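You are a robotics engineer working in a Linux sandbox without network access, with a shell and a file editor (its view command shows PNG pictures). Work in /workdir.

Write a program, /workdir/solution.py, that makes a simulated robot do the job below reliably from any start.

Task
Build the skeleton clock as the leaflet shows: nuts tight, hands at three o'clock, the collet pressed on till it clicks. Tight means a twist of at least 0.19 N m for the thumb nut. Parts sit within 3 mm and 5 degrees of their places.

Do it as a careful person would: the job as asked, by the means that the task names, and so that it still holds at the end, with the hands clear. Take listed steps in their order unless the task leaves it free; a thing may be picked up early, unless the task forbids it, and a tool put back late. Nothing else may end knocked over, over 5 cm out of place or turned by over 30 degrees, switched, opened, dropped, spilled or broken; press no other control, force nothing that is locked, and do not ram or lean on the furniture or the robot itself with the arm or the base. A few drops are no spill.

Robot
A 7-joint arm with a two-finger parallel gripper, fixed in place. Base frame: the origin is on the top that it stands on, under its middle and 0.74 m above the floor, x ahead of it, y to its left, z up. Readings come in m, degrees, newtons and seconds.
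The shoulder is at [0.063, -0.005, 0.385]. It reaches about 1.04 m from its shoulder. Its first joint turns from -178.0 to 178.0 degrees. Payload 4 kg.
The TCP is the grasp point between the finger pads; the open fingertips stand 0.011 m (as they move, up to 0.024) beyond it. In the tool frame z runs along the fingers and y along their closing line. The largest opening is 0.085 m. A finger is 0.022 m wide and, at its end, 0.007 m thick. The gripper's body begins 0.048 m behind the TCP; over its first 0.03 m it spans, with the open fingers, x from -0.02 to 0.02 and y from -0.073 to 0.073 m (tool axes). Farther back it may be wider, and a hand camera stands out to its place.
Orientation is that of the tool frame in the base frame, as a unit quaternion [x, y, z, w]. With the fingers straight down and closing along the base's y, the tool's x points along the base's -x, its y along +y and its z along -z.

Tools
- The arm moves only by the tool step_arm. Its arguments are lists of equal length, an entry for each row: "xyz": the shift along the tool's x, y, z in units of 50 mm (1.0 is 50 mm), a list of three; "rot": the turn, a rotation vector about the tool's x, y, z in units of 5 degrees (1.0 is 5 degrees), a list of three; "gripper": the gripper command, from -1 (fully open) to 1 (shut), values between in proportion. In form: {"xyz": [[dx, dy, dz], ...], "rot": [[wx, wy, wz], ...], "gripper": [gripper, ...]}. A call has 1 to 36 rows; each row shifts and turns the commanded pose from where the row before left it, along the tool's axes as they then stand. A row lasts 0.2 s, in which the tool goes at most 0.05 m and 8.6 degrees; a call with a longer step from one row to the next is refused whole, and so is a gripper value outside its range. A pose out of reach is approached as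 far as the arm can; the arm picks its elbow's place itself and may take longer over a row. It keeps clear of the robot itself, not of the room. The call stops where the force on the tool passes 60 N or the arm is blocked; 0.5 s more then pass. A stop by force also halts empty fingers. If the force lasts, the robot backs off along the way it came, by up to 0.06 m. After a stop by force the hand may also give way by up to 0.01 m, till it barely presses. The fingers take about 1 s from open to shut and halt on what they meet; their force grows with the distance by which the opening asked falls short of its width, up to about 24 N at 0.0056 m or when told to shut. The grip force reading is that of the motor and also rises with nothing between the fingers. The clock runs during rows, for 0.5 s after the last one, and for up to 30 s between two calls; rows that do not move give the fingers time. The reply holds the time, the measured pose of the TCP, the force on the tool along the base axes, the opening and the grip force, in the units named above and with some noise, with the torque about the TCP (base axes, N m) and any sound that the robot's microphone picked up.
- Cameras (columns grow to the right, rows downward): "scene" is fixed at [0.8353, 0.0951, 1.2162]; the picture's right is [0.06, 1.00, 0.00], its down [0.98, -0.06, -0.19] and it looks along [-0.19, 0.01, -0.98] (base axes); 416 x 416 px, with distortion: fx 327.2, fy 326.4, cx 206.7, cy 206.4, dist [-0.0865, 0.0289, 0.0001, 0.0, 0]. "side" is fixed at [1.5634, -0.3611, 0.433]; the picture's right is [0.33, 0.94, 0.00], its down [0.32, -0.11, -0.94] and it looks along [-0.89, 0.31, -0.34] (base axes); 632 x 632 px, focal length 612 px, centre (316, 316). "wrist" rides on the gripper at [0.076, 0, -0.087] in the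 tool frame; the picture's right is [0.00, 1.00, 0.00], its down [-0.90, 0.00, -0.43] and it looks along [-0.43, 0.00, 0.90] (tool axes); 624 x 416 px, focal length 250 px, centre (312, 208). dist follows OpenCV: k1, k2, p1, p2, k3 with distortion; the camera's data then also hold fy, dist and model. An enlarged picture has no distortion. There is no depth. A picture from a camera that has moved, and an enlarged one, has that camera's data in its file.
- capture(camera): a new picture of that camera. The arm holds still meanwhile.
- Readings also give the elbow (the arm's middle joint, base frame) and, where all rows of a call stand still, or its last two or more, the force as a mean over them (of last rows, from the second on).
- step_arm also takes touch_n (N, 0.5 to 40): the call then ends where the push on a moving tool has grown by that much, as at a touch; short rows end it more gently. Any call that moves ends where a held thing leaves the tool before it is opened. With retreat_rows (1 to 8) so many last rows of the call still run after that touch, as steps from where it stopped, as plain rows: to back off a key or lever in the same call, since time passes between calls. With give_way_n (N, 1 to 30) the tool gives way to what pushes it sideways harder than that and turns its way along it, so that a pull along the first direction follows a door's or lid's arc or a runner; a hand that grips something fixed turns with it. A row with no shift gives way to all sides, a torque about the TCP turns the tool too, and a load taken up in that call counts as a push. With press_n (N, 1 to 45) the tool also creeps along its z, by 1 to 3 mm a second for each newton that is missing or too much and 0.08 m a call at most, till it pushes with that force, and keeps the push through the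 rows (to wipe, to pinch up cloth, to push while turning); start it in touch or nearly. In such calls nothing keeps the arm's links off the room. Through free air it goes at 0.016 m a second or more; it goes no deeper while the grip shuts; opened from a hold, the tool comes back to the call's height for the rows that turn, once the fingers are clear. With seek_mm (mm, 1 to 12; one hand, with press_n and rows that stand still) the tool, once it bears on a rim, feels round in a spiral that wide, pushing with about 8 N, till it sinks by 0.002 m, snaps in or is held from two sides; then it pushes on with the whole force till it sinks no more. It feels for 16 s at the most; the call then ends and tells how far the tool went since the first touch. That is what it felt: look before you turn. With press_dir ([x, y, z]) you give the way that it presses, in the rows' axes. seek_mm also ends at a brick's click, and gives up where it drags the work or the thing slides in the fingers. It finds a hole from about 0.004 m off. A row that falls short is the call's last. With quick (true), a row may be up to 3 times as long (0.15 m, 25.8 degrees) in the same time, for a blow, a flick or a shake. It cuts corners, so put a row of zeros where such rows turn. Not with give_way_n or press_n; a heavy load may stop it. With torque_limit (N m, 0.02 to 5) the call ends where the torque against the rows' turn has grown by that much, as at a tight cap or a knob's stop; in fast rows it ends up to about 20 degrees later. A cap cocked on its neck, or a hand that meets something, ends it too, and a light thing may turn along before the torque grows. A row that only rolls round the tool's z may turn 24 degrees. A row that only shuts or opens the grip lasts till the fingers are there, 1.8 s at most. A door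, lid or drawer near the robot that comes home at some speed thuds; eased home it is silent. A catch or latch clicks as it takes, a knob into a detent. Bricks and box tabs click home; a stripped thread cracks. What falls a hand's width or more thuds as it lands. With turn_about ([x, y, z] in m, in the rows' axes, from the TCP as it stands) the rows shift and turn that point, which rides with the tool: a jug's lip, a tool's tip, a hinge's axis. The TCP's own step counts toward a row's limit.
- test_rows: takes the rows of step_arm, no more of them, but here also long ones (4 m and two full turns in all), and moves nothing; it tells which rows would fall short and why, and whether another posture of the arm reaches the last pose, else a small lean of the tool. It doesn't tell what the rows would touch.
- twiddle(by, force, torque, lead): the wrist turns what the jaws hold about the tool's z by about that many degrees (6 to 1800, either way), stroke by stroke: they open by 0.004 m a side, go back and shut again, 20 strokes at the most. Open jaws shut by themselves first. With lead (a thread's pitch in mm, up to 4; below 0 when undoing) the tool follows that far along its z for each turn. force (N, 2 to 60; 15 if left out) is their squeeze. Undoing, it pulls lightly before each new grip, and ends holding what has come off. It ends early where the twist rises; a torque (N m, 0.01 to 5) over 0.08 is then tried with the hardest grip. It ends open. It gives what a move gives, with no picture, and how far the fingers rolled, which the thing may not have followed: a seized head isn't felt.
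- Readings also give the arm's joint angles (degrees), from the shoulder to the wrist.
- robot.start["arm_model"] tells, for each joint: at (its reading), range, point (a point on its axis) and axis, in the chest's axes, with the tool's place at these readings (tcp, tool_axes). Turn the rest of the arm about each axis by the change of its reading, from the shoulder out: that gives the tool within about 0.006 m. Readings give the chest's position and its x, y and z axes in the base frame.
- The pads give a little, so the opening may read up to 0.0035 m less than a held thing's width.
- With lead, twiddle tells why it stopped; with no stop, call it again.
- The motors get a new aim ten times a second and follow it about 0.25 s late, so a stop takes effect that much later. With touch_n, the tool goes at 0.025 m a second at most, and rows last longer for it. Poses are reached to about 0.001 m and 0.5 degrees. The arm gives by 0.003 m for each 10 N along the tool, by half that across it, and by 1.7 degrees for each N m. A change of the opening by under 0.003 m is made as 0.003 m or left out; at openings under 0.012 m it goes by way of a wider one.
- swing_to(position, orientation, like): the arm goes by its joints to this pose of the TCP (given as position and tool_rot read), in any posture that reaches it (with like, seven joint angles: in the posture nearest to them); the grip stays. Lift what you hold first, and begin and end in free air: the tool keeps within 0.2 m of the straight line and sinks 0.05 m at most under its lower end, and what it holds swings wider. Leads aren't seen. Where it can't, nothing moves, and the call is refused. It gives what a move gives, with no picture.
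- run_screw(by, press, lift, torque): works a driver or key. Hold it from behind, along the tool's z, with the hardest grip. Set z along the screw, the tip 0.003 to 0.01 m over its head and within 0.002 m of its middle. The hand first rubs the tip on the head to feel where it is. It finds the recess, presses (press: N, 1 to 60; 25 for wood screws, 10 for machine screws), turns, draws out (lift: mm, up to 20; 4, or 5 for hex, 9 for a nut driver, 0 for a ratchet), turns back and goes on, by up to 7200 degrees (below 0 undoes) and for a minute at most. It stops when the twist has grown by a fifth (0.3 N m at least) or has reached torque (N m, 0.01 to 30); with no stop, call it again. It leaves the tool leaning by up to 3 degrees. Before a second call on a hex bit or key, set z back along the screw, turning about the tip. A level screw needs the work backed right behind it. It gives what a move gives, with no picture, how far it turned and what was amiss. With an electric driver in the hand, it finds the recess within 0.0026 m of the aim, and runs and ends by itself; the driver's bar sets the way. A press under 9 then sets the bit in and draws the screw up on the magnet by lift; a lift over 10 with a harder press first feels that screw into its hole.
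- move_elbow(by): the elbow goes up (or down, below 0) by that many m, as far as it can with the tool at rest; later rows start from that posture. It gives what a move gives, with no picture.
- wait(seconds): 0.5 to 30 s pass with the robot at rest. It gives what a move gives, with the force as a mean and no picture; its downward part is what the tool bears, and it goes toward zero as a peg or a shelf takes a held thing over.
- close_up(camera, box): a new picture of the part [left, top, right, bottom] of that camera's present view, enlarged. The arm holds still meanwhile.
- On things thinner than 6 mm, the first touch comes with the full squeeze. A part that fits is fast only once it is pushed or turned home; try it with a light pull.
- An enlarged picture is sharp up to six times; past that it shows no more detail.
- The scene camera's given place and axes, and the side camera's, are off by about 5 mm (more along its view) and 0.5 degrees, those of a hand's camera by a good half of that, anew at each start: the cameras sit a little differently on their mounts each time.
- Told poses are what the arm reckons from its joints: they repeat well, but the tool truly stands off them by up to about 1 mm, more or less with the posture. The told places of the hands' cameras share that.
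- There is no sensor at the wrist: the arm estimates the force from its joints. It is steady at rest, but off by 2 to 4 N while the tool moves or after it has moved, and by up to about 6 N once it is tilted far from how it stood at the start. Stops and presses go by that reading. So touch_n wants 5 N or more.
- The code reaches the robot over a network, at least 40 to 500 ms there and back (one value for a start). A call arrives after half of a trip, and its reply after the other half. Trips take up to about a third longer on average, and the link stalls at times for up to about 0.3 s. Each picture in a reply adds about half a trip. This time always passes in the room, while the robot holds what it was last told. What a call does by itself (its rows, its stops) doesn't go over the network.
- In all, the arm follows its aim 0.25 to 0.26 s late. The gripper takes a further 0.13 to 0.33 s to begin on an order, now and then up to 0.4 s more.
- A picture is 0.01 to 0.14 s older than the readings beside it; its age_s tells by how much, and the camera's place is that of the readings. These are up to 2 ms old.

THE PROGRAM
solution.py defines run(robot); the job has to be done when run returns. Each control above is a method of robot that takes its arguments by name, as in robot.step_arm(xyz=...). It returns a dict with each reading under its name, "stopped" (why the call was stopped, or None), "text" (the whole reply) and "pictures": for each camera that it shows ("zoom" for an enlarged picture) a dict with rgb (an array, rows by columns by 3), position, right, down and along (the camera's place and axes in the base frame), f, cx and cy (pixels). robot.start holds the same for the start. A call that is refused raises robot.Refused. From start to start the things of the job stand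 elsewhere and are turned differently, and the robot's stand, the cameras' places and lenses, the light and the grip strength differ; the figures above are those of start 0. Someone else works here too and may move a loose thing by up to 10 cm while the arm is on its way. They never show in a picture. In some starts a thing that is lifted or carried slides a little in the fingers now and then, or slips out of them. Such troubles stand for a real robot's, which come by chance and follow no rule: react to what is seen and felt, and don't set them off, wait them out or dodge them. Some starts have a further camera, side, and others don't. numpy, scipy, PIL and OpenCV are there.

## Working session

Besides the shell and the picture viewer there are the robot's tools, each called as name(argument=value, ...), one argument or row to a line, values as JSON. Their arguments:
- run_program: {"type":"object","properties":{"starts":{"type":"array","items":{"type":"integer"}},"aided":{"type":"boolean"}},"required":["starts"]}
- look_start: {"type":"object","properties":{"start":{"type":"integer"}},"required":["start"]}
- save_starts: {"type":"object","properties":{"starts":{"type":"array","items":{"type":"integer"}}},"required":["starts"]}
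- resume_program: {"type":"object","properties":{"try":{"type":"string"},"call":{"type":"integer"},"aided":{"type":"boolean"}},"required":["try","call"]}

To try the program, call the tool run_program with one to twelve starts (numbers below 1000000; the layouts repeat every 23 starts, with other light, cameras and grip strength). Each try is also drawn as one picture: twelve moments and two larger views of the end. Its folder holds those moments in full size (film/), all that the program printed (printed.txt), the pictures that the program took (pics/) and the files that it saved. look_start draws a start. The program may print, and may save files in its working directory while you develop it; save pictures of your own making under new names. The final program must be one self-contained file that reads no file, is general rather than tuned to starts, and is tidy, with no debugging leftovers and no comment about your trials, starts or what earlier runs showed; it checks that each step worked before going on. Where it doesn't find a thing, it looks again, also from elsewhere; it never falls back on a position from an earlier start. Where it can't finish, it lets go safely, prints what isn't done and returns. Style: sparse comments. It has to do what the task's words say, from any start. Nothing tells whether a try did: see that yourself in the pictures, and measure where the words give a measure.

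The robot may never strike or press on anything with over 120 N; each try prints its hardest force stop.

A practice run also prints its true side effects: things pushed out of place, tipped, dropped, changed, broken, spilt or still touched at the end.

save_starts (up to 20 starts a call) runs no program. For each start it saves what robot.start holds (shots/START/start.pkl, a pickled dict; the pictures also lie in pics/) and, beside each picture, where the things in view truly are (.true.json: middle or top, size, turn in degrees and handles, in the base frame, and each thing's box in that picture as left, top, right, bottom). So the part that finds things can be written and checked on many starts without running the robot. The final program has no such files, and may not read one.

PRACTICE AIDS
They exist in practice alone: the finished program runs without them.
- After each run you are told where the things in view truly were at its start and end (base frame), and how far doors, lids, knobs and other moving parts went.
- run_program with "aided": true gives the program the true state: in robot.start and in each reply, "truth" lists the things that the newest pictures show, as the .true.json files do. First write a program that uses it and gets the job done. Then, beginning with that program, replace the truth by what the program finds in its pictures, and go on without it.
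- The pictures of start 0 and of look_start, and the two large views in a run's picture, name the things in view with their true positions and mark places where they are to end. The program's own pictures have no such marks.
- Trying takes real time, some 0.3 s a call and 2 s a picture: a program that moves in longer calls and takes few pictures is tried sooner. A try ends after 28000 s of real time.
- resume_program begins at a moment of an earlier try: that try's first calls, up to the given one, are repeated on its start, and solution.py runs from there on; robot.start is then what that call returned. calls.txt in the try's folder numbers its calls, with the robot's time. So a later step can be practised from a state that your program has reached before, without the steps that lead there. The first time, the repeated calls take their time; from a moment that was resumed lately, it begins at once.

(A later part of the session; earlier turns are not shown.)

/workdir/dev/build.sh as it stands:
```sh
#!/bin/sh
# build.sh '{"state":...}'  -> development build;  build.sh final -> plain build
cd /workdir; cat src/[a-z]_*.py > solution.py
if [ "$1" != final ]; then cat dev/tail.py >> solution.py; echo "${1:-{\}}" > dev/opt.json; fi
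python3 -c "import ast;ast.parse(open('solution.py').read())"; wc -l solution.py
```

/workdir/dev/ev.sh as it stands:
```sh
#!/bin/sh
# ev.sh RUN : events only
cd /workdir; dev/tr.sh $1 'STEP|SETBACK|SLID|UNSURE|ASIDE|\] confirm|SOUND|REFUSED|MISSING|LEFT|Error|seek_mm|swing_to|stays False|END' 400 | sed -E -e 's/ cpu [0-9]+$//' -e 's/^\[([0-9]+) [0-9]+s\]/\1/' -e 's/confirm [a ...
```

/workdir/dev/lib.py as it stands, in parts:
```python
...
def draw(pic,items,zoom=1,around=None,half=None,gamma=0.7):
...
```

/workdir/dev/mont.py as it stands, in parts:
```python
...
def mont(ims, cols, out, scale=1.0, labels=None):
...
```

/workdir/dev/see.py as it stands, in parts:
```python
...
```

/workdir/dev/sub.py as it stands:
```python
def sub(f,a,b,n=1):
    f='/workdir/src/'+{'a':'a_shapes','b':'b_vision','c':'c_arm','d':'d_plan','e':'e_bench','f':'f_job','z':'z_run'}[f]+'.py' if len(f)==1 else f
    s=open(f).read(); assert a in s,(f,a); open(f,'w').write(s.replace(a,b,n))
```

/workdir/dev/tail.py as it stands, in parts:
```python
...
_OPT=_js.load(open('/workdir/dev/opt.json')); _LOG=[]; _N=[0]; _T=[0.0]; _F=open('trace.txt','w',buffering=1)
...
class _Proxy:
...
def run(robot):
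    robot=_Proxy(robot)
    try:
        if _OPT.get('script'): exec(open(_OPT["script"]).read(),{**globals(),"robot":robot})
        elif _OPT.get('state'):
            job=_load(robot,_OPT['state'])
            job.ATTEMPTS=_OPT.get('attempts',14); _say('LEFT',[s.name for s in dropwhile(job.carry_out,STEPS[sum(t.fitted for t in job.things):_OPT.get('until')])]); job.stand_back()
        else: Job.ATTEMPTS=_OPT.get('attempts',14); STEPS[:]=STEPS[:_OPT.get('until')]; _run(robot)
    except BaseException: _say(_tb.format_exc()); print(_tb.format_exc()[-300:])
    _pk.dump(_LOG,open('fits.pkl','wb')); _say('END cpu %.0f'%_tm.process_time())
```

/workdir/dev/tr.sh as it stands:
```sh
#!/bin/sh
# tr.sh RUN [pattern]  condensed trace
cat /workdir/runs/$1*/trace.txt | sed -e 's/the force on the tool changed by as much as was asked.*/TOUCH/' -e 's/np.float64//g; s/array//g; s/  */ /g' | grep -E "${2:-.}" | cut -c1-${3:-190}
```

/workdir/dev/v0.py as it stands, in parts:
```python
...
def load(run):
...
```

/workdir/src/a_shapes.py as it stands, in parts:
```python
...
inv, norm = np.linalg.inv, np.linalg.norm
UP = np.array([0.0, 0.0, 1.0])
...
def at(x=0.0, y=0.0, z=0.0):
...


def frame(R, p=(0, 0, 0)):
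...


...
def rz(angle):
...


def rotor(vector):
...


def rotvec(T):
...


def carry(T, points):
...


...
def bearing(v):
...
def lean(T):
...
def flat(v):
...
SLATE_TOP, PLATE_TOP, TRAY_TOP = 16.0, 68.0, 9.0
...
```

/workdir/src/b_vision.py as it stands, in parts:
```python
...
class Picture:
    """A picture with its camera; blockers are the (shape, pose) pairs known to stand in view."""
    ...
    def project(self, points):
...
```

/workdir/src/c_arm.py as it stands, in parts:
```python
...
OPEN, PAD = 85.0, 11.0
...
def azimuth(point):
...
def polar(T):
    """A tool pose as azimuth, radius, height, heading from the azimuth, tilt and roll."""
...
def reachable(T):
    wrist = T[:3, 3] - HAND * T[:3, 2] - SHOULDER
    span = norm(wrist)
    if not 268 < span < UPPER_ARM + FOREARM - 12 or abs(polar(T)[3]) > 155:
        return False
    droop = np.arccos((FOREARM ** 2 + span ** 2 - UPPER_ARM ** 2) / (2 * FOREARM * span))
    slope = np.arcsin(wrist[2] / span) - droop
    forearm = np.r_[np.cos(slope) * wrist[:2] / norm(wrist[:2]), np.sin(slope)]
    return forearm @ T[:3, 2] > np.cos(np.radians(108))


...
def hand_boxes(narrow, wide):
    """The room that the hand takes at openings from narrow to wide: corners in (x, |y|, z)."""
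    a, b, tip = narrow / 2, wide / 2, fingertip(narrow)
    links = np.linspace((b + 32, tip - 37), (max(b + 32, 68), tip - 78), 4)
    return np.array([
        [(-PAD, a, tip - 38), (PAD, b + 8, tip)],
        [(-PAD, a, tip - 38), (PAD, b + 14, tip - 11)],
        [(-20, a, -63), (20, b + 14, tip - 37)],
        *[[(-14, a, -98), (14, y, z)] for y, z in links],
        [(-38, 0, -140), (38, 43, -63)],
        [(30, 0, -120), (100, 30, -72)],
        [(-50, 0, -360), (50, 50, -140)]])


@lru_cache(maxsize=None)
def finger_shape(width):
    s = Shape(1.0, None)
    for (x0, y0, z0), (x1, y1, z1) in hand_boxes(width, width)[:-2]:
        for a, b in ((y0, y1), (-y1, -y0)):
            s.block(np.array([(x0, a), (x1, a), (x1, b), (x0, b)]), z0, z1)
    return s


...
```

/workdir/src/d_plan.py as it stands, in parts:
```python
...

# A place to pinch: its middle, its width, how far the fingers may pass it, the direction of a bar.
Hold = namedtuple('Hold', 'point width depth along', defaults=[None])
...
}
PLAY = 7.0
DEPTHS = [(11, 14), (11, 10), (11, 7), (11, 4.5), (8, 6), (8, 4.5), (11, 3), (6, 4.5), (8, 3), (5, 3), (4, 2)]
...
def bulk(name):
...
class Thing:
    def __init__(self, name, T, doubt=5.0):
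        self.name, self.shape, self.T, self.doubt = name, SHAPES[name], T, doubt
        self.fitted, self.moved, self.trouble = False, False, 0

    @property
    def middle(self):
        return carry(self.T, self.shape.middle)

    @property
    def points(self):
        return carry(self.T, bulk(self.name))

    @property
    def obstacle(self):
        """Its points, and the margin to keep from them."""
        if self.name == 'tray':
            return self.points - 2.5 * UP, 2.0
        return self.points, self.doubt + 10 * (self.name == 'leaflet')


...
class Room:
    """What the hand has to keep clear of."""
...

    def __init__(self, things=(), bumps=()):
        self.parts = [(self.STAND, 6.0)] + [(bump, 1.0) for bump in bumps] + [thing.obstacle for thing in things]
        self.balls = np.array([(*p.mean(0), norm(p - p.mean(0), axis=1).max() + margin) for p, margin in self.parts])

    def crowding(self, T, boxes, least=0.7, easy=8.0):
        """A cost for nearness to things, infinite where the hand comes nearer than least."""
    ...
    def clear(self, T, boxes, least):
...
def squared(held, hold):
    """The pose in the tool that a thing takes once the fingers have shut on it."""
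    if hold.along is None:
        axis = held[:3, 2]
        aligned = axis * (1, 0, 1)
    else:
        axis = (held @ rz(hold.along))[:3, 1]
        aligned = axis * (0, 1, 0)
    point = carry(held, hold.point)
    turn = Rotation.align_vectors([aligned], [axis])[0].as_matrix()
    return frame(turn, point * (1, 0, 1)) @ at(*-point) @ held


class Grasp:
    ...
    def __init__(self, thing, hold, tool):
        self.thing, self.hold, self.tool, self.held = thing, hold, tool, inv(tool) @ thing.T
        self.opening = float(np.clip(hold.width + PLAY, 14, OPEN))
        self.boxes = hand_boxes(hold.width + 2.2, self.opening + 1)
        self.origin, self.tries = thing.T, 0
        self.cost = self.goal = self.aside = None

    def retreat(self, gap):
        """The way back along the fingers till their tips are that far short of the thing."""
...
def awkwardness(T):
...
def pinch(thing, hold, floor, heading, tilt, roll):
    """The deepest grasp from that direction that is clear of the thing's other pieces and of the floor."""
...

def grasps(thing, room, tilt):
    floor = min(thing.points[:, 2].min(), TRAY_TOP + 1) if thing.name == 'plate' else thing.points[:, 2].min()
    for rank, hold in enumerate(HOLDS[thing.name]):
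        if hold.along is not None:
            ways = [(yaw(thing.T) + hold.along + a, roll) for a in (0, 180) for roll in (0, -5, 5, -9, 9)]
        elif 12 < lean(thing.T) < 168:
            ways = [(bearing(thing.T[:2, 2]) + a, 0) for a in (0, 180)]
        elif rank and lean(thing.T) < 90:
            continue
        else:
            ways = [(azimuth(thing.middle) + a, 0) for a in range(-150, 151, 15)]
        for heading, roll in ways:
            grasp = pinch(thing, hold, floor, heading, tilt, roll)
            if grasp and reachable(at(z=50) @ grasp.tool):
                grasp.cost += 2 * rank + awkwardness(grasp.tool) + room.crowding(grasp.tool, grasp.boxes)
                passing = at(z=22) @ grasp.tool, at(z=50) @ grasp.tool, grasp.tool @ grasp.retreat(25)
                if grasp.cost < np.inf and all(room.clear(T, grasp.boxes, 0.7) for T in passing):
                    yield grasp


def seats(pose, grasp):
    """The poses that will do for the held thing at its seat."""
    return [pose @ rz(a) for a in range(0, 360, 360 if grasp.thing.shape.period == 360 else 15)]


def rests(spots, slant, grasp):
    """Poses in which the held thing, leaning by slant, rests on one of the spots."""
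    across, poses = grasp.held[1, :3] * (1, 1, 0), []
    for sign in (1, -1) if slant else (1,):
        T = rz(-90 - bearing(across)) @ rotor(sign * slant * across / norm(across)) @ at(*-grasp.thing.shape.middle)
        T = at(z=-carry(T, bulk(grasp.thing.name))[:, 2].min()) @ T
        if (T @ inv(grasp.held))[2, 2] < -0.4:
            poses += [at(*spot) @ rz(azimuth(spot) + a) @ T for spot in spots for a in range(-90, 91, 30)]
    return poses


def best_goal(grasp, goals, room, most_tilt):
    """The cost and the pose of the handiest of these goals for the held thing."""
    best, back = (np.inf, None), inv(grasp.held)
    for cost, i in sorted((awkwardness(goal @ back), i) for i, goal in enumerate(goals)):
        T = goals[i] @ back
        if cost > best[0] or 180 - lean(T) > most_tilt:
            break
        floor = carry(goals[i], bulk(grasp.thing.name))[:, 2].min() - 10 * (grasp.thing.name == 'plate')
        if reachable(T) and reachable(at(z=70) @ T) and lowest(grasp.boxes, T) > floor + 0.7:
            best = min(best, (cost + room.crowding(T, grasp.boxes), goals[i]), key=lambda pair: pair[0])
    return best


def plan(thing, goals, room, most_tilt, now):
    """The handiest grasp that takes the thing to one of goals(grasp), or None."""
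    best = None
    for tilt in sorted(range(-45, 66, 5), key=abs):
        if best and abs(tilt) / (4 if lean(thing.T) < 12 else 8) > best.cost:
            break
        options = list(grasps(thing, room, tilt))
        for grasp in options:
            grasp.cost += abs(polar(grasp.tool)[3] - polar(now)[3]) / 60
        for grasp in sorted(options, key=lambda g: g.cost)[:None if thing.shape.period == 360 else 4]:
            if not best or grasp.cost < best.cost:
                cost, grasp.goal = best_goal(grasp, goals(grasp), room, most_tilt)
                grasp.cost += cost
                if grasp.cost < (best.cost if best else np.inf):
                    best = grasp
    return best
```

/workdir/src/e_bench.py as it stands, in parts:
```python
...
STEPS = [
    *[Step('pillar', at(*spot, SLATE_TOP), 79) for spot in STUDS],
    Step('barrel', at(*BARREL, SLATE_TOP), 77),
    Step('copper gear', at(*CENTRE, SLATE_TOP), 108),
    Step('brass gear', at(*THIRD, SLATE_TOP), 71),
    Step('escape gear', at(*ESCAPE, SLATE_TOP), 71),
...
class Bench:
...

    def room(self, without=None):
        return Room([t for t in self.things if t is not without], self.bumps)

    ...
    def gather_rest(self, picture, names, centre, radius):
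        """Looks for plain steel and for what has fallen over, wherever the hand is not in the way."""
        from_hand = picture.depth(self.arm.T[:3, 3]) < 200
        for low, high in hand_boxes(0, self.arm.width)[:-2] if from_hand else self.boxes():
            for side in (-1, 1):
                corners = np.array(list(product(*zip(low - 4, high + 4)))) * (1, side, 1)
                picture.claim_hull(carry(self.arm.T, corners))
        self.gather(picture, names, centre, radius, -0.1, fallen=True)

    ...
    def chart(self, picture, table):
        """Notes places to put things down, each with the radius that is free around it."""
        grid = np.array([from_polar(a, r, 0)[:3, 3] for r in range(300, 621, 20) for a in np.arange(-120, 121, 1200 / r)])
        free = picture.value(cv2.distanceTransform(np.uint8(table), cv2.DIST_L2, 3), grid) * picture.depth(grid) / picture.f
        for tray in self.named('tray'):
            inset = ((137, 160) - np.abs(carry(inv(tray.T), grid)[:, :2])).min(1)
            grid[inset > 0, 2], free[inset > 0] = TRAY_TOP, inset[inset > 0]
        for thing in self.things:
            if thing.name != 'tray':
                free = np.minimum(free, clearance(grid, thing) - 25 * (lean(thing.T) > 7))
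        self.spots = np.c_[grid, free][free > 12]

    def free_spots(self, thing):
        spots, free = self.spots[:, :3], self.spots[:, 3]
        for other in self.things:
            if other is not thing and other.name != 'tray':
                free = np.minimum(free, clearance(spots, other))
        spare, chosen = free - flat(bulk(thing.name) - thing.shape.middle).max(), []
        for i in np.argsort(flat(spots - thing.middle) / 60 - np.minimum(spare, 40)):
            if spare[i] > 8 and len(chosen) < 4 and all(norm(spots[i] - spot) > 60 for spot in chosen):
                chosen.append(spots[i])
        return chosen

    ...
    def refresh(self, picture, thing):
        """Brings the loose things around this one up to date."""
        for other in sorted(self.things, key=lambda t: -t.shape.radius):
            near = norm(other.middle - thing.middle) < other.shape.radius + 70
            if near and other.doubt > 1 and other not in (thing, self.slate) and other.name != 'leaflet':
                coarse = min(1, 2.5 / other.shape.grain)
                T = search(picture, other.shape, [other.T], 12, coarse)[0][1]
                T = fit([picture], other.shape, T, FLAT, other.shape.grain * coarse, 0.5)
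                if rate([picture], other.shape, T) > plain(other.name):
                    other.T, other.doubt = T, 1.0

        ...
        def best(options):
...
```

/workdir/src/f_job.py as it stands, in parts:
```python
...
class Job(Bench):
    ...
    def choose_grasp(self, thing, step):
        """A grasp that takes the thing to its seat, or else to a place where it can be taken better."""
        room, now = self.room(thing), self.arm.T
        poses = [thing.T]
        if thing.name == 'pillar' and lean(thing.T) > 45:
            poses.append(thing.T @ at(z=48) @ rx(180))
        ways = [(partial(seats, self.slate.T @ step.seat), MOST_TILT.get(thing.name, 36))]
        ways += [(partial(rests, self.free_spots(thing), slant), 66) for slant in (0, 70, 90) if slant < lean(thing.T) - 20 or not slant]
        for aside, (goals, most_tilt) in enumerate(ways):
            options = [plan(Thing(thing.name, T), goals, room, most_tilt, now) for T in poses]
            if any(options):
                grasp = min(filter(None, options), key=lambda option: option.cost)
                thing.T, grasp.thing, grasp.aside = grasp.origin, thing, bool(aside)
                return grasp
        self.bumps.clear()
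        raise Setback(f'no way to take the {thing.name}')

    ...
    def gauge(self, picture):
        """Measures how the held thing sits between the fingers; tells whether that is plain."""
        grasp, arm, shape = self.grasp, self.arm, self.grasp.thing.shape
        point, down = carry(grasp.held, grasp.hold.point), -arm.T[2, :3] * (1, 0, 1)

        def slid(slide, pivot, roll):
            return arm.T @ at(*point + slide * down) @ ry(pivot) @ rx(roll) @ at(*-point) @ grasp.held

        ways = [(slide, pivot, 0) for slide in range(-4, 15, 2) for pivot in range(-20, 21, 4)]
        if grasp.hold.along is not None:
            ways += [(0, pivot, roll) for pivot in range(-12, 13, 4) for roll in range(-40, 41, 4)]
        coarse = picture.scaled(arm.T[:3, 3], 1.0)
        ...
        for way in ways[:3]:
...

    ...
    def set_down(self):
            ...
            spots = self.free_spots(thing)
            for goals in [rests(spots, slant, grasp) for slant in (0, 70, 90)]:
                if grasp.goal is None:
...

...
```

```bash
cd /workdir && dev/tr.sh 023_start0 'span|Error|line' 250; cat > tmp/a.py <<'E'
exec(open('/workdir/dev/lib.py').read())
ims=[]
for h in (0,90):
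    rgb,f,c,T,A,w=pickle.load(open(f'runs/023_start0/side{h}.pkl','rb')); p=Picture(rgb,f,c,T); im=draw(p,[],1.0)
    for lo,hi in hand_boxes(w,w):
        for sg in (1,-1):
            P=np.array(list(product(*zip(lo,hi))))*(1,sg,1); uv=p.project(carry(A,P))+OFFS[h] if 0 else p.project(carry(A,P))
            cv2.polylines(im,[cv2.convexHull(np.int32(uv))],True,(255,0,255),1)
    ims.append(im)
mont(ims,2,'tmp/m.png',1,['0','90'])
E
python3 tmp/a.py
```

```text
[10 18s] 163 -79 0 -20 0 span 244 gap 1 every row is in reach
[11 18s] 163 -79 0 -25 0 span 272 gap 3 every row is in reach
[12 18s] 163 -79 10 -25 0 span 271 gap 9 every row is in reach
[13 18s] 163 -79 10 -30 0 span 298 gap 11 every row is in reach
[14 18s] 163 -79 30 -30 0 span 289 gap 21 every row is in reach
[15 18s] 163 -79 -90 0 -25 span 272 gap 0 every row is in reach
[16 18s] 163 -79 -90 0 -30 span 299 gap 4 every row is in reach
[17 18s] 163 -79 -60 -10 -28 span 295 gap 3 every row is in reach
[18 18s] 180 -38 0 -20 0 span 240 gap 29 every row is in reach
[19 18s] 180 -38 0 -25 0 span 268 gap 31 every row is in reach
[20 18s] 180 -38 10 -25 0 span 267 gap 35 every row is in reach
[21 18s] 180 -38 10 -30 0 span 294 gap 38 every row is in reach
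[22 18s] 180 -38 30 -30 0 span 285 gap 36 every row is in reach
[23 18s] 180 -38 -90 0 -25 span 268 gap 13 every row is in reach
[24 18s] 180 -38 -90 0 -30 span 295 gap 18 every row is in reach
[25 18s] 180 -38 -60 -10 -28 span 292 gap 19 every row is in reach
[26 18s] 150 -133 0 -20 0 span 274 gap 4 every row is in reach
[27 18s] 150 -133 0 -25 0 span 302 gap 6 every row is in reach
[28 18s] 150 -133 10 -25 0 span 301 gap 7 every row is in reach
[29 18s] 150 -133 10 -30 0 span 327 gap 10 every row is in reach
[30 18s] 150 -133 30 -30 0 span 318 gap 13 every row is in reach
[31 18s] 150 -133 -90 0 -25 span 302 gap 0 every row is in reach
[32 18s] 150 -133 -90 0 -30 span 329 gap 0 every row is in reach
[33 18s] 150 -133 -60 -10 -28 span 325 gap 0 every row is in reach
```

View /workdir/tmp/m.png

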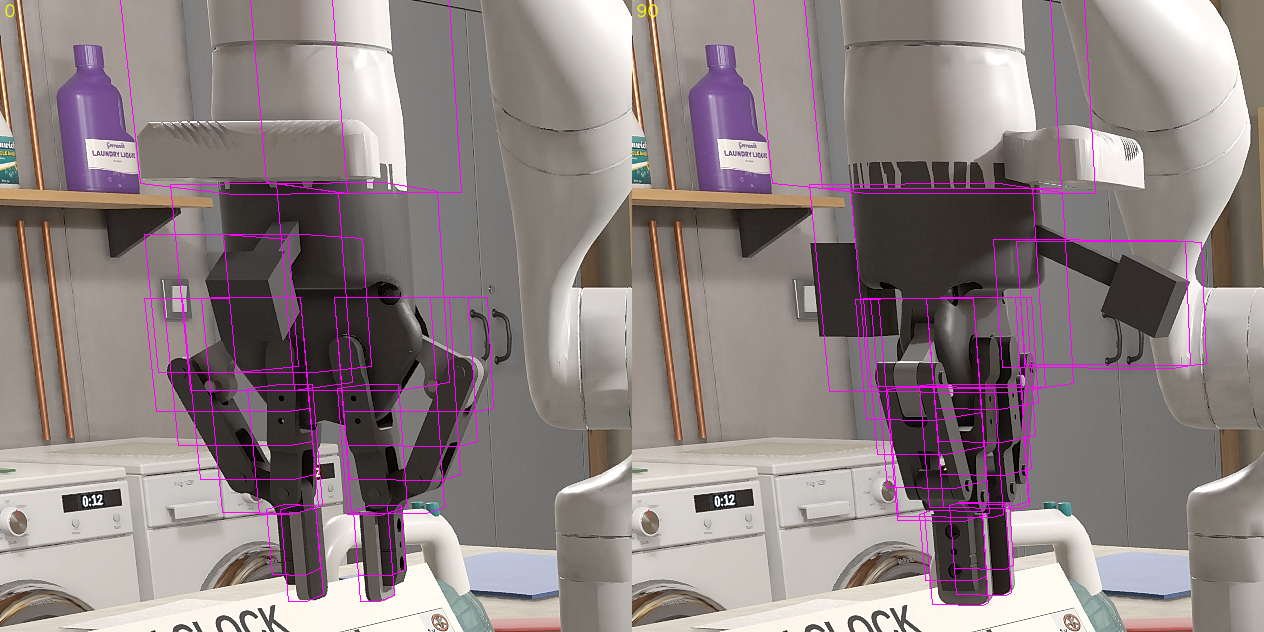

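```bash
cd /workdir && python3 - <<'E'
exec(open('dev/sub.py').read())
sub('c',"""        [(-38, 0, -140), (38, 43, -63)],
        [(30, 0, -120), (100, 30, -72)],
        [(-50, 0, -360), (50, 50, -140)]])
""","""        [(-38, 0, -140), (38, 43, -63)],
        [(-64, 0, -125), (98, 20, -72)],
        [(0, 0, -172), (80, 48, -138)],
        [(-48, 0, -360), (48, 48, -140)]])
""")
sub('c',"hand_boxes(width, width)[:-2]","hand_boxes(width, width)[:-3]")
sub('e',"hand_boxes(0, self.arm.width)[:-2]","hand_boxes(0, self.arm.width)[:-3]")
sub('c',"268 < span","254 < span")
s=open('src/d_plan.py').read()
a=s.index('# A place to pinch'); b=s.index('PLAY = 7.0')
s=s[:a]+'''# A place to pinch: its middle, its width, how far the fingers may pass it, the normal of its faces if flat.
Hold = namedtuple('Hold', 'point width depth normal', defaults=[None])
HUB = Hold((0, 0, 40), 12, 10)
BOSS = [Hold((0, 0, 6.3), 14, 4.5), Hold((0, 0, 8.3), 14, 3), Hold((0, 0, 5), 10, 4.5, UP)]
HOLDS = {
    'pillar': [Hold((0, 0, 36), 15.8, 14), Hold((0, 0, 42), 15.8, 7), Hold((0, 0, 24), 48, 6, UP)],
    'nut': [Hold((0, 0, 7), 24.8, 4.5), Hold((0, 0, 5.9), 11.7, 7, UP)],
    'collet': [Hold((0, 0, 6), 13.8, 4.5), Hold((0, 0, 6.1), 12.2, 4.5, UP)],
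    'barrel': [HUB, Hold((0, 0, 15.3), 71.4, 7)], 'copper gear': [HUB, Hold((0, 0, 22), 61.4, 7)],
    'brass gear': [HUB, Hold((0, 0, 27), 51.4, 7)], 'escape gear': [HUB, Hold((0, 0, 32), 43, 7)],
    'anchor': [HUB, Hold((0, 0, 16), 12, 10)], 'bell': [Hold((0, 0, 24.5), 14, 3), Hold((0, 0, 4), 51.4, 3)],
    'hour hand': BOSS, 'minute hand': BOSS, 'plate': [Hold((0, -22, 2), 12, 4.5, (1, 0, 0))],
    'ring': [Hold((0, -22.7, 8.5), 6, 4.5, (1, 0, 0)), *[Hold((x, 0, 8.5), 6, 4.5, (0, 1, 0)) for x in (-23, 23)]],
}
'''+s[b:]
open('src/d_plan.py','w').write(s)
sub('d',"""    if hold.along is None:
        axis = held[:3, 2]
        aligned = axis * (1, 0, 1)
    else:
        axis = (held @ rz(hold.along))[:3, 1]
        aligned = axis * (0, 1, 0)
""","""    axis = held[:3, :3] @ (UP if hold.normal is None else hold.normal)
    aligned = axis * ((1, 0, 1) if hold.normal is None else (0, 1, 0))
""")
sub('d',"""        self.opening = float(np.clip(hold.width + PLAY, 14, OPEN))
        self.boxes = hand_boxes(hold.width + 2.2, self.opening + 1)
""","""        span = hold.width + 2 * hold.depth * np.tan(np.radians(norm(rotvec(squared(self.held, hold) @ inv(self.held)))))
        self.opening = float(np.clip(span + PLAY, 14, OPEN))
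        self.boxes = hand_boxes(min(span + 2.2, OPEN), self.opening + 1)
""")
s=open('src/d_plan.py').read()
a=s.index('def grasps('); b=s.index('def seats(')
s=s[:a]+'''def headings(thing, hold, roll):
    """The headings from which the hold can be pinched with that roll."""
    if hold.normal is not None:
        normal = thing.T[:3, :3] @ hold.normal
        return [bearing(normal) + a for a in (-90, 90) if abs(normal[2]) < 0.5 and abs(roll) < 10]
    if 12 < lean(thing.T) < 168:
        return [bearing(thing.T[:2, 2]) + a for a in (0, 180) if abs(roll) < 10]
    tippable = thing.name == 'pillar' and thing.points[:, 2].min() < 4 and abs(roll) > 10
    return [azimuth(thing.middle) + a for a in range(-150, 151, 15) if tippable or not roll]


def grasps(thing, room, tilt, roll):
    floor = min(thing.points[:, 2].min(), TRAY_TOP + 1) if thing.name == 'plate' else thing.points[:, 2].min()
    for rank, hold in enumerate(HOLDS[thing.name]):
        if rank and lean(thing.T) < 12 and thing.name not in ('ring', 'pillar'):
            break
        for heading in headings(thing, hold, roll):
            grasp = pinch(thing, hold, floor, heading, tilt, roll)
            if grasp and reachable(at(z=22) @ grasp.tool):
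                grasp.cost += 3 * rank + awkwardness(grasp.tool) + room.crowding(grasp.tool, grasp.boxes)
                passing = at(z=22) @ grasp.tool, at(z=50) @ grasp.tool, grasp.tool @ grasp.retreat(25)
                if grasp.cost < np.inf and all(room.clear(T, grasp.boxes, 0.7) for T in passing):
                    yield grasp


'''+s[b:]
a=s.index('def rests('); b=s.index('def best_goal(')
s=s[:a]+'''def rests(spots, slant, grasp):
    """Poses in which the held thing rests on one of the spots, leaning by slant, or else as it lay."""
    across, poses = grasp.held[1, :3] * (1, 1, 0), []
    if slant is None:
        attitudes = [frame(grasp.origin[:3, :3])]
    else:
        attitudes = [rotor(a * across / norm(across)) for a in {slant, -slant} if norm(across) > 0.5]
    for T in attitudes:
        T = rz(-90 - bearing((T @ inv(grasp.held))[:2, 1])) @ T @ at(*-grasp.thing.shape.middle)
        T = at(z=-carry(T, bulk(grasp.thing.name))[:, 2].min()) @ T
        if (T @ inv(grasp.held))[2, 2] < -0.4:
            poses += [at(*spot) @ rz(azimuth(spot) + a) @ T for spot in spots for a in range(-90, 91, 30)]
    return poses


'''+s[b:]
open('src/d_plan.py','w').write(s)
sub('d',"""    best = None
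    for tilt in sorted(range(-45, 66, 5), key=abs):
        if best and abs(tilt) / (4 if lean(thing.T) < 12 else 8) > best.cost:
            break
        options = list(grasps(thing, room, tilt))
""","""    best, slants = None, product(range(-50, 66, 5), (0, -5, 5, -9, 9, -22, 22, -29, 29))
    for least, tilt, roll in sorted((abs(t) / (4 if lean(thing.T) < 12 else 8) + abs(r), t, r) for t, r in slants):
        if best and least > best.cost:
            break
        options = list(grasps(thing, room, tilt, roll))
""")
sub('d',"(self.STAND, 6.0)","(self.STAND, 4.0)")
sub('d',"self.doubt + 10 * (self.name == 'leaflet')","self.doubt + 4 * (self.name == 'leaflet')")
sub('f',"if grasp.hold.along is not None:","if grasp.hold.normal is not None:")
sub('f',"""        ways += [(partial(rests, self.free_spots(thing), slant), 66) for slant in (0, 70, 90) if slant < lean(thing.T) - 20 or not slant]
""","""        slants = [0] + [slant for slant in (70, 90) if slant < lean(thing.T) - 20] + [None]
        ways += [(partial(rests, self.free_spots(thing), slant), 66) for slant in slants]
""")
sub('f',"for slant in (0, 70, 90)]:","for slant in (0, 70, 90, None)]:")
E
(python3 dev/t10.py 2 5 6 14 16 21 > tmp/o1.txt & python3 dev/t10.py 11 12 13 18 1 > tmp/o2.txt; wait; cat tmp/o1.txt tmp/o2.txt) | sed -E 's/(anchor|ring|minute|plate) r[^;]*;? ?//g'
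```

```text
2 pillar r134 h46 t-10/22>h-1 t-10 c28 2s; hour h r726 h60 t5/-0>h-84 t5 c14 1s; 
5 pillar r130 h-14 t-25/-0>h-2 t-25 c10 1s; hour h r796 h15 t15/-0>h-104 t15 c22 1s; 
6 !! pillar r132 no way to take the pillar; hour h r815 h14 t20/-0>h-150 t20 c30 1s; 
14 pillar r137 h15 t-25/-0>h0 t-25 c11 1s; hour h r889 h1 t35/-0>h-85 t35 c28 1s; 
16 pillar r138 h-14 t-25/-0>h-14 t-25 c16 2s; escape r878 h-0 t35/-0>h0 t35 c18 1s; hour h r767 h16 t10/-0>h-79 t10 c14 1s; 
21 pillar r145 h46 t-10/22>h-2 t-10 c27 3s; hour h r827 h31 t25/-0>h-27 t25 c21 1s; 
11 pillar r180 h83 t-25/5>h63 t65 c39 ASIDE 10s; escape r897 h0 t35/-0>h71 t35 c26 1s; hour h r819 h-15 t20/-0>h29 t20 c18 1s; 
12 pillar r136 h-21 t-25/-0>h0 t-25 c18 ASIDE 16s; escape r809 h-0 t20/-0>h-5 t20 c13 1s; 
13 pillar r191 h-15 t-45/-0>h0 t-45 c29 ASIDE 17s; escape r878 h-0 t35/-0>h4 t35 c18 1s; hour h r817 h30 t30/-0>h-2 t30 c18 ASIDE 3s; 
18 pillar r207 h-74 t-20/-0>h6 t-20 c12 2s; escape r914 h-0 t45/-0>h-0 t45 c18 ASIDE 1s; hour h r840 h31 t30/-0>h-148 t30 c37 1s; 
1 escape r706 h-78 t-5/-0>h0 t62 c16 ASIDE 5s; hour h r826 h-0 t25/-0>h57 t25 c21 1s; 
```

```bash
cd /workdir && python3 - <<'E'
exec(open('dev/sub.py').read())
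s=open('src/d_plan.py').read()
a=s.index('def plan(')
s=s[:a]+'''def plan(thing, poses, ways, room, now):
    """The handiest grasp for the first of the ways, each (goals, most tilt), that has one."""
    @lru_cache(maxsize=None)
    def options(tilt, roll):
        found = [grasp for T in poses for grasp in grasps(Thing(thing.name, T), room, tilt, roll)]
        for grasp in found:
            grasp.cost += abs(polar(grasp.tool)[3] - polar(now)[3]) / 60
        return sorted(found, key=lambda grasp: grasp.cost)[:None if thing.shape.period == 360 else 4 * len(poses)]

    slants = product(range(-50, 66, 5), (0, -5, 5, -9, 9, -22, 22, -29, 29))
    slants = sorted((abs(tilt) / (4 if lean(thing.T) < 12 else 8) + abs(roll), tilt, roll) for tilt, roll in slants)
    for aside, (goals, most_tilt) in enumerate(ways):
        least, best = np.inf, None
        for bound, tilt, roll in slants:
            for grasp in options(tilt, roll) if bound < least else ():
                if grasp.cost < least:
                    cost, grasp.goal = best_goal(grasp, goals(grasp), room, most_tilt)
                    if grasp.cost + cost < least:
                        least, best = grasp.cost + cost, grasp
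        if best:
            thing.T, best.thing, best.aside, best.cost = best.origin, thing, bool(aside), least
            return best
'''
open('src/d_plan.py','w').write(s)
sub('d','''    @property
    def obstacle(self):
        """Its points, and the margin to keep from them."""
        if self.name == 'tray':
            return self.points - 2.5 * UP, 2.0
        return self.points, self.doubt + 4 * (self.name == 'leaflet')
''','''    def obstacle(self, snug):
        """Its points, and the margin to keep from them; in a snug place the leaflet's edges may be brushed."""
        if self.name == 'tray':
            return self.points - 2.5 * UP, 2.0
        if self.name == 'leaflet' and snug:
            return self.middle + 0.96 * (self.points - self.middle), 0.0
        return self.points, 0.0 if snug else self.doubt + 4 * (self.name == 'leaflet')
''')
sub('d',"def __init__(self, things=(), bumps=()):","def __init__(self, things=(), bumps=(), snug=False):")
sub('d',"[thing.obstacle for thing in things]","[t.obstacle(snug) for t in things]")
sub('e',"""    def room(self, without=None):
        return Room([t for t in self.things if t is not without], self.bumps)""","""    def room(self, without=None, snug=False):
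        return Room([t for t in self.things if t is not without], self.bumps, snug)""")
sub('f',"""        room, now = self.room(thing), self.arm.T
        poses = [thing.T]""","""        poses = [thing.T]""")
sub('f',"""        for aside, (goals, most_tilt) in enumerate(ways):
            options = [plan(Thing(thing.name, T), goals, room, most_tilt, now) for T in poses]
            if any(options):
                grasp = min(filter(None, options), key=lambda option: option.cost)
                thing.T, grasp.thing, grasp.aside = grasp.origin, thing, bool(aside)
                return grasp
""","""        for snug in (False, True):
            grasp = plan(thing, poses, ways, self.room(thing, snug), self.arm.T)
            if grasp:
                return grasp
""")
sub('e',"""if near and other.doubt > 1 and other not in (thing, self.slate) and other.name != 'leaflet':""","""if near and other.doubt > 1 and other not in (thing, self.slate):""")
E
(python3 dev/t10.py 2 6 16 21 > tmp/o1.txt & python3 dev/t10.py 11 12 13  > tmp/o2.txt; wait; cat tmp/o1.txt tmp/o2.txt) | sed -E 's/(anchor|ring|minute|plate) r[^;]*;? ?//g'
```

```text
2 pillar r134 h46 t-10/22>h-1 t-10 c28 2s; hour h r726 h60 t5/-0>h-84 t5 c14 1s; 
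6 pillar r139 h-28 t-25/-0>h0 t-25 c15 8s; hour h r815 h14 t20/-0>h-150 t20 c30 1s; 
16 pillar r138 h-14 t-25/-0>h-14 t-25 c16 2s; escape r878 h-0 t35/-0>h0 t35 c18 1s; hour h r767 h16 t10/-0>h-79 t10 c14 1s; 
21 pillar r145 h46 t-10/22>h-2 t-10 c27 2s; hour h r827 h31 t25/-0>h-27 t25 c21 1s; 
11 pillar r180 h83 t-25/5>h63 t65 c39 ASIDE 4s; escape r897 h0 t35/-0>h71 t35 c26 1s; hour h r819 h-15 t20/-0>h29 t20 c18 1s; 
12 pillar r136 h-21 t-25/-0>h0 t-25 c18 ASIDE 3s; escape r809 h-0 t20/-0>h-5 t20 c13 1s; 
13 pillar r191 h-15 t-45/-0>h0 t-45 c29 ASIDE 4s; escape r878 h-0 t35/-0>h4 t35 c18 1s; hour h r817 h30 t30/-0>h-2 t30 c18 ASIDE 1s; 
```

```bash
cd /workdir && python3 - <<'E'
exec(open('dev/sub.py').read())
sub('e',"""        self.spots = np.c_[grid, free][free > 12]
""","""        free = np.minimum(free, flat(grid[:, None] - Room.STAND[::9]).min(1) - 110)
        self.spots = np.c_[grid, free][free > 12]
""")
sub('e',"""np.argsort(flat(spots - thing.middle) / 60 - np.minimum(spare, 40)):""","""np.argsort(flat(spots - thing.middle) / 30 + 2 * spots[:, 2] - np.minimum(spare, 30)):""")
sub('dev/tail.py',"STEPS[sum(t.fitted for t in job.things):_OPT.get('until')])])","STEPS[sum(t.fitted for t in job.things):_OPT.get('until')])])")
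sub('dev/tail.py',"""    robot=_Proxy(robot)
""","""    robot=_Proxy(robot); STEPS[:]=[s for s in STEPS if s.name not in _OPT.get('skip',())]
""")
E
dev/build.sh '{"attempts":3,"state":"/workdir/runs/021_start17/state_224.pkl","skip":["nut"]}'
```

```text
1885 solution.py
```

resume_program(
  try="021_start17",
  call=224,
)

```text
start 17: the program ran to its end; ended at 832 s after 206 calls; force stops 0; side effects: none; picture: runs/024_start17/film.png
truly, at the start (base frame, m): slate clock back middle [0.494, 0.042, 0.054], turned 136.0 degrees; clock pillar middle [0.489, -0.203, 0.033], turned -171.0 degrees; clock pillar middle [0.705, -0.097, 0.033], turned -138.0 degrees; clock pillar middle [0.537, -0.187, 0.033], turned -175.0 degrees; clock pillar middle [0.667, -0.088, 0.033], turned 142.0 degrees; spring barrel middle [0.265, 0.101, 0.033], turned 131.0 degrees; large copper gear middle [0.337, 0.164, 0.033], turned 131.0 degrees; small brass gear middle [0.411, 0.215, 0.033], turned 131.0 degrees; steel escape gear middle [0.32, 0.421, 0.033], turned -11.0 degrees; pallet anchor middle [0.307, 0.31, 0.033], turned 117.0 degrees; pierced clock plate middle [0.68, -0.237, 0.023], turned 135.0 degrees; clock bell middle [0.815, -0.146, 0.023], turned 135.0 degrees; chapter ring middle [0.172, 0.246, 0.015], turned -8.0 degrees; hour hand middle [0.372, 0.334, 0.014], turned 132.0 degrees; minute hand middle [0.271, 0.365, 0.014], turned 131.0 degrees; thumb nut middle [0.621, -0.117, 0.015], turned 121.0 degrees
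truly, at the end (base frame, m): slate clock back middle [0.494, 0.042, 0.054], turned 136.0 degrees; clock pillar middle [0.415, 0.044, 0.04], turned -155.0 degrees; clock pillar middle [0.534, 0.166, 0.04], turned -93.0 degrees; clock pillar middle [0.498, -0.037, 0.04], turned -174.0 degrees; clock pillar middle [0.617, 0.085, 0.04], turned 143.0 degrees; spring barrel middle [0.55, 0.1, 0.04], turned 119.0 degrees; large copper gear middle [0.519, 0.069, 0.04], turned 88.0 degrees; small brass gear middle [0.481, 0.063, 0.04], turned 118.0 degrees; steel escape gear middle [0.481, 0.029, 0.04], turned 2.0 degrees; pallet anchor middle [0.462, 0.009, 0.04], turned 135.0 degrees; pierced clock plate middle [0.516, 0.064, 0.066], turned 136.0 degrees; clock bell middle [0.421, -0.032, 0.05], turned 135.0 degrees; chapter ring middle [0.519, 0.068, 0.074], turned 135.0 degrees; hour hand middle [0.508, 0.079, 0.084], turned 45.0 degrees; minute hand middle [0.501, 0.049, 0.092], turned 136.0 degrees; thumb nut middle [0.621, -0.117, 0.015], turned 121.0 degrees
```

```bash
cd /workdir; dev/ev.sh 024_start17; dev/tr.sh 024_start17 . 200 | awk -F'[][ ]' '$2>=268' | grep -vE "fit (gauge|upright|triang|confirm|refresh)|slate_stays|look p" | sed -E 's/\[[-0-9 ]+\] *$//' | sed -n '1,400p' | grep -E "STEP|confirm|release|SETBACK|gauged|touch_n|press_n|SOUND|identified" | cut -c1-150 | head -90
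```

```text
224 anchor;226 plate ok; 247 bell ok; 271 ring ok; 294 hour hand ok; 312 minute hand ok; 333 collet;337 grasp 1.7s cost 6.7 [ -7.4 740.4 37.1 -15. 5. -0. ] -> [-40. 615.9 27.6 -0. 5. -0. ] hold at [ 0. -0. -3.];339 grasp 1.5s cost 6.5 [ -7.4 740.4 37.1 -15. 5. -0. ] -> [-40. 615.9 27.6 -0. 5. -0. ] hold at [-0. 0. -3.] ;351 collet ok; 379 collet;414 SEEK stopped in row 4: it sank and bears again, or is held from two sides; the commanded pose is now the m;429 confirm collet NOT [-0.1 0.1 5.6] yaw -149.9 lean 0.0;429 LEFT ['collet'];430 END;
[268 496s] step_arm 12 {'touch_n': 8} [418.8 -31.7 81.8] F [ 0.5 -1.3 4.6] w 13.7 
[268 496s] release at [ -0.3 140. 36.1]
[271 499s] confirm bell OK [-0.3 -0.2 1.1] yaw -135.4 lean 0.2
[271 499s] STEP ring cpu 15
[273 504s] identified 1s ring [173.9 246.1 9. ] lean 0 1.27 1
[280 526s] step_arm 4 {'touch_n': 9} [195.5 242.9 37.8] F [-0.4 -1.6 -0.4] w 14.1 
[285 541s] gauged ring [ 0.4 -0.6 -0.4] [0.3 0.2 0.3] 1.07 
[287 546s] gauged ring [0.1 0.1 0. ] [-0.3 -0.2 -0.6] 1.07 
[290 556s] step_arm 14 {'touch_n': 8} [503.6 84.3 97.4] F [-1.1 -0.9 1.5] w 6.1 [ 17 45 10 106 -14 30 -43] stopped in row 14: TOUCH
[291 557s] step_arm 3 {'touch_n': 8} [503.9 84.4 97.3] F [-1.8 -1. 5.4] w 6.1 
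[291 557s] release at [-0.3 -0.2 69.2]
[294 561s] confirm ring OK [-0.1 -0.1 1.3] yaw -0.2 lean 0.3
[294 561s] STEP hour hand cpu 28
[296 567s] identified 1s hour hand [385.3 345.2 9. ] lean 0 1.21 1
[301 584s] step_arm 4 {'touch_n': 9} [385.2 347.5 36.8] F [0. 0.5 1.1] w 21.3 
[305 592s] gauged hour hand [-0.2 -0.6 0.6] [-0. -0.2 -0.5] 0.73 
[307 595s] gauged hour hand [-0.3 -0. -0. ] [0.2 0.1 0. ] 0.82 
[309 600s] step_arm 11 {'touch_n': 8} [523. 66.7 106.8] F [-1.7 -1.4 5.3] w 14.1 
[309 600s] release at [-0.1 -0.2 78.6]
[312 604s] confirm hour hand OK [ 0.1 -0.3 1.2] yaw -0.4 lean 0.3
[312 604s] STEP minute hand cpu 38
[314 608s] identified 1s minute hand [293.6 383.4 9. ] lean 0 1.23 1
[321 624s] step_arm 4 {'touch_n': 9} [292.1 383.9 35.4] F [ 0. -0.1 -0.1] w 21.3 
[325 631s] gauged minute hand [-0.2 -0.8 0.5] [ 0.1 -0. -0.7] 0.67 
[327 634s] gauged minute hand [-0.3 0.2 0. ] [ 0. -0.6 -0.1] 0.79 
[330 640s] step_arm 9 {'touch_n': 8} [520.7 68.2 115.5] F [-0.1 0. 4.9] w 13.7 
[330 640s] release at [ 0.4 -0.1 88.3]
[333 643s] confirm minute hand OK [ 0.1 -0. -0.4] yaw 0.4 lean 0.7
[333 643s] STEP collet cpu 45
[337 653s] identified 2s collet [796. -95.8 9.4] lean 0 1.12 2
[342 665s] step_arm 5 {'touch_n': 9} [793.7 -94.3 37.2] F [ 0.7 -0.1 -0.2] w 20.9 
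[346 673s] gauged collet [ 0. -0.6 0.1] [ 0.1 -0. 0. ] 0.97 
[348 677s] step_arm 16 {'touch_n': 8} [ 531. -397.4 28.5] F [-0.3 -0.5 -0.2] w 13.7 [-39 64 3 74 -5 37 3] stopped in row 9: TOUCH
[349 678s] step_arm 10 {'touch_n': 8} [ 531.2 -397.6 28.5] F [ 0.1 -1.2 -0.1] w 13.7 [-39 64 3 74 -5 37 3] stopped in row 3: TOUCH
[349 678s] release at [-336.1 323.6 0.2]
[351 682s] STEP collet cpu 51
[355 688s] identified 2s collet [ 533.2 -398.7 0.5] lean 0 1.14 2
[360 698s] step_arm 5 {'touch_n': 9} [ 532.2 -398.1 26.1] F [-0.2 -0.8 0.5] w 20.9 
[364 706s] gauged collet [-0.2 -0.5 0.6] [ 0.1 1.1 -0. ] 0.68 
[366 709s] gauged collet [ 0.1 -0. -0.4] [ 0. -0.8 -0. ] 0.86 
[368 713s] step_arm 5 {'touch_n': 8} [520.8 67.7 126.8] F [-1.3 -0.5 4.7] w 13.7 
[368 713s] release at [ -0. -0.2 101.2]
[372 720s] step_arm 10 {'touch_n': 8} [520.2 68.2 138.9] F [0.4 0. 0.7] w 0.0 [ 6 42 -4 102 4 37 -7] stopped in row 7: TOUCH
[373 722s] step_arm 7 {'touch_n': 8} [520.5 68.2 138.9] F [ 0.3 -0.4 0.8] w 0.0 [ 6 42 -4 102 4 37 -7] stopped in row 4: TOUCH
[374 724s] step_arm 9 {'press_n': 16} [521.2 68.1 137.5] F [-2.7 -1.4 15.7] w 0.0 [ 6 42 -4 102 4 36 -7] {'heard': 'snap'}
[375 727s] step_arm 9 {'press_n': 26} [521.3 68.2 137.4] F [-5.9 -1.8 25.9] w 0.0 
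[376 729s] step_arm 9 {'press_n': 36} [521.3 68.2 137.4] F [-9. -2.4 35.8] w 0.0 
[377 732s] step_arm 9 {'press_n': 44} [521.4 68.3 137.3] F [-11.4 -2.7 43.9] w 0.0 
[379 734s] confirm collet OK [-0. -0.3 2.3] yaw -90.0 lean 0.1
[379 734s] STEP collet cpu 56
[395 765s] identified 4s collet [521.7 67.4 100.2] lean 0 0.96 2
[400 778s] step_arm 5 {'touch_n': 9} [520.4 67.4 126.1] F [ 0.6 -0.1 1.5] w 20.9 
[407 787s] gauged collet [-0.1 -0.6 0.7] [ 0.1 1.6 -0. ] 0.60 
[409 790s] gauged collet [ 0. -0.1 -0.5] [ 0. -1.1 -0. ] 0.76 
[412 795s] step_arm 5 {'touch_n': 8} [513.8 65.5 134.9] F [ 0.6 -0.4 0.4] w 13.7 [ 3 42 -7 103 8 36 -18] stopped in row 3: TOUCH
[413 796s] step_arm 5 {'touch_n': 8} [513.7 65.4 134.9] F [ 0.5 -0.2 0.4] w 13.7 [ 3 42 -7 103 8 36 -18] stopped in row 3: TOUCH
[414 802s] step_arm 4 {'press_n': 8, 'seek_mm': 4, 'press_dir': [0.003956235518958544, -0.0020830709503561412, 0.9999900044580117]} [511.7 63.5 125.1]
[415 803s] step_arm 3 {'touch_n': 8} [511.7 63.5 125.1] F [0.1 0.2 1.1] w 13.7 
[415 803s] release at [ 0.5 2.3 99.2]
[422 815s] step_arm 10 {'touch_n': 8} [511.6 64. 132.5] F [-0.5 -0.9 0.8] w 0.0 [ 3 42 -7 104 8 35 -17] stopped in row 9: TOUCH
[423 816s] step_arm 5 {'touch_n': 8} [511.7 64. 132.5] F [-0.1 -0.8 0.7] w 0.0 [ 3 42 -7 104 8 35 -17] stopped in row 4: TOUCH
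[424 818s] step_arm 9 {'press_n': 16} [511.6 64. 132.2] F [-5.7 -1.8 17.1] w 0.0 
[425 821s] step_arm 9 {'press_n': 26} [511.6 64. 132.1] F [-8.7 -2.3 25.5] w 0.0 
[426 824s] step_arm 9 {'press_n': 36} [511.6 64. 132. ] F [-12.2 -3. 35.8] w 0.0 
[427 826s] step_arm 9 {'press_n': 44} [511.5 64. 132.1] F [-14.8 -3.3 44.1] w 0.0 
[429 828s] confirm collet NOT [-0.1 0.1 5.6] yaw -149.9 lean 0.0
```

View /workdir/runs/024_start17/film.png

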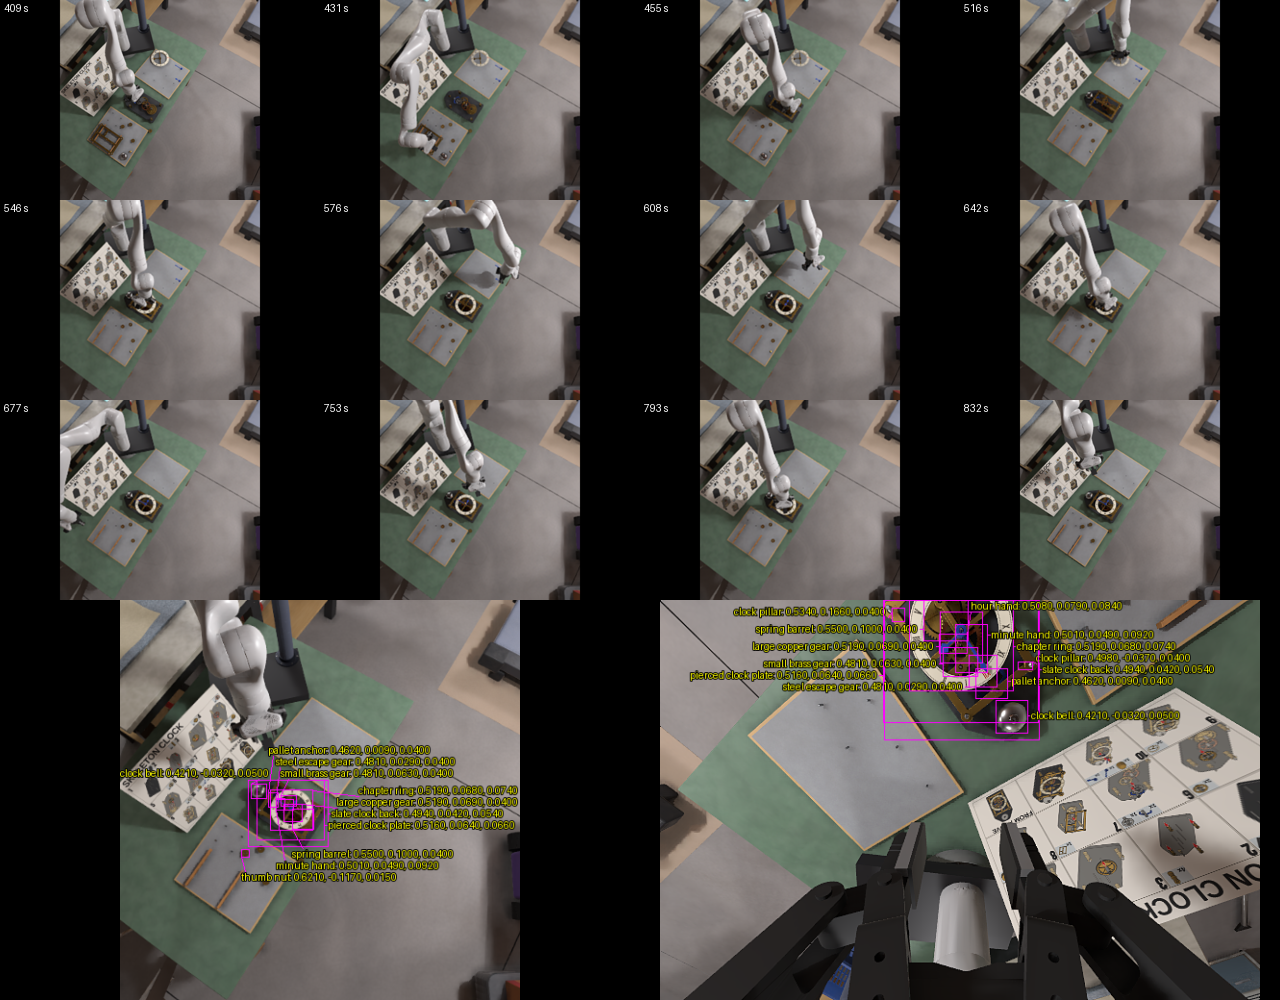

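```bash
cd /workdir && dev/tr.sh 024_start17 'calibrate|seating|slate_stays' 170 | awk -F'[][ ]' '$2>=360'; grep -n -i "snap" runs/024_start17/trace.txt runs/024_start17/printed.txt | head -3 | cut -c1-200; N=$(grep "fit calibrate" runs/024_start17/trace.txt | tail -1 | sed -E 's/.*#([0-9]+).*/\1/'); python3 dev/see.py 024_start17 ${N}w
```

```text
[364 706s] slate_stays True 0.63 0.66
[381 737s] fit calibrate slate #161 [521.9 54.2 -0.4] yaw 135.4 lean 0.1 moved [-0.8 -2.8 0. ] 2.0 score 0.68
[383 741s] fit calibrate slate #162 [522.8 62.7 -0.4] yaw 134.1 lean 0.1 moved [ 2.7 -2.1 -0. ] 3.3 score 0.70
[385 745s] fit calibrate slate #163 [520.7 65.9 -0.4] yaw 135.8 lean 0.1 moved [-0. 3.4 -0. ] 1.7 score 0.80
[387 749s] fit calibrate slate #164 [518.6 61.1 -0.4] yaw 137.0 lean 0.1 moved [-0.7 -0.7 -0. ] 1.2 score 0.73
[389 754s] fit calibrate slate #165 [516.9 62.1 -0.4] yaw 136.1 lean 0.1 moved [-1.5 -1.2 0. ] 0.9 score 0.90
[391 756s] fit calibrate slate #166 [512.8 63.3 -0.4] yaw 140.7 lean 0.1 moved [ 0.2 6.4 -0. ] 2.6 score 0.68
[391 756s] fit calibrate slate #167 [515.1 65.4 -0.6] yaw 139.6 lean 0.1 moved [ 2.3 2.1 -0.2] 1.1 score 0.57 0.77 0.79 0.66 0.80 0.77
[391 756s] slate_stays True 0.65 0.68
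[391 756s] slate_stays True 0.77 0.79
[391 756s] seating [-2.4 0.7 1.8] [-3.2 0.6 -1. ] drift [2.5 6.4]
[407 787s] slate_stays True 0.66 0.67
runs/024_start17/trace.txt:368:[374 724s]     step_arm 9 {'press_n': 16} [521.2  68.1 137.5] F [-2.7 -1.4 15.7] w 0.0 [  6  42  -4 102   4  36  -7]  {'heard': 'snap'}
```

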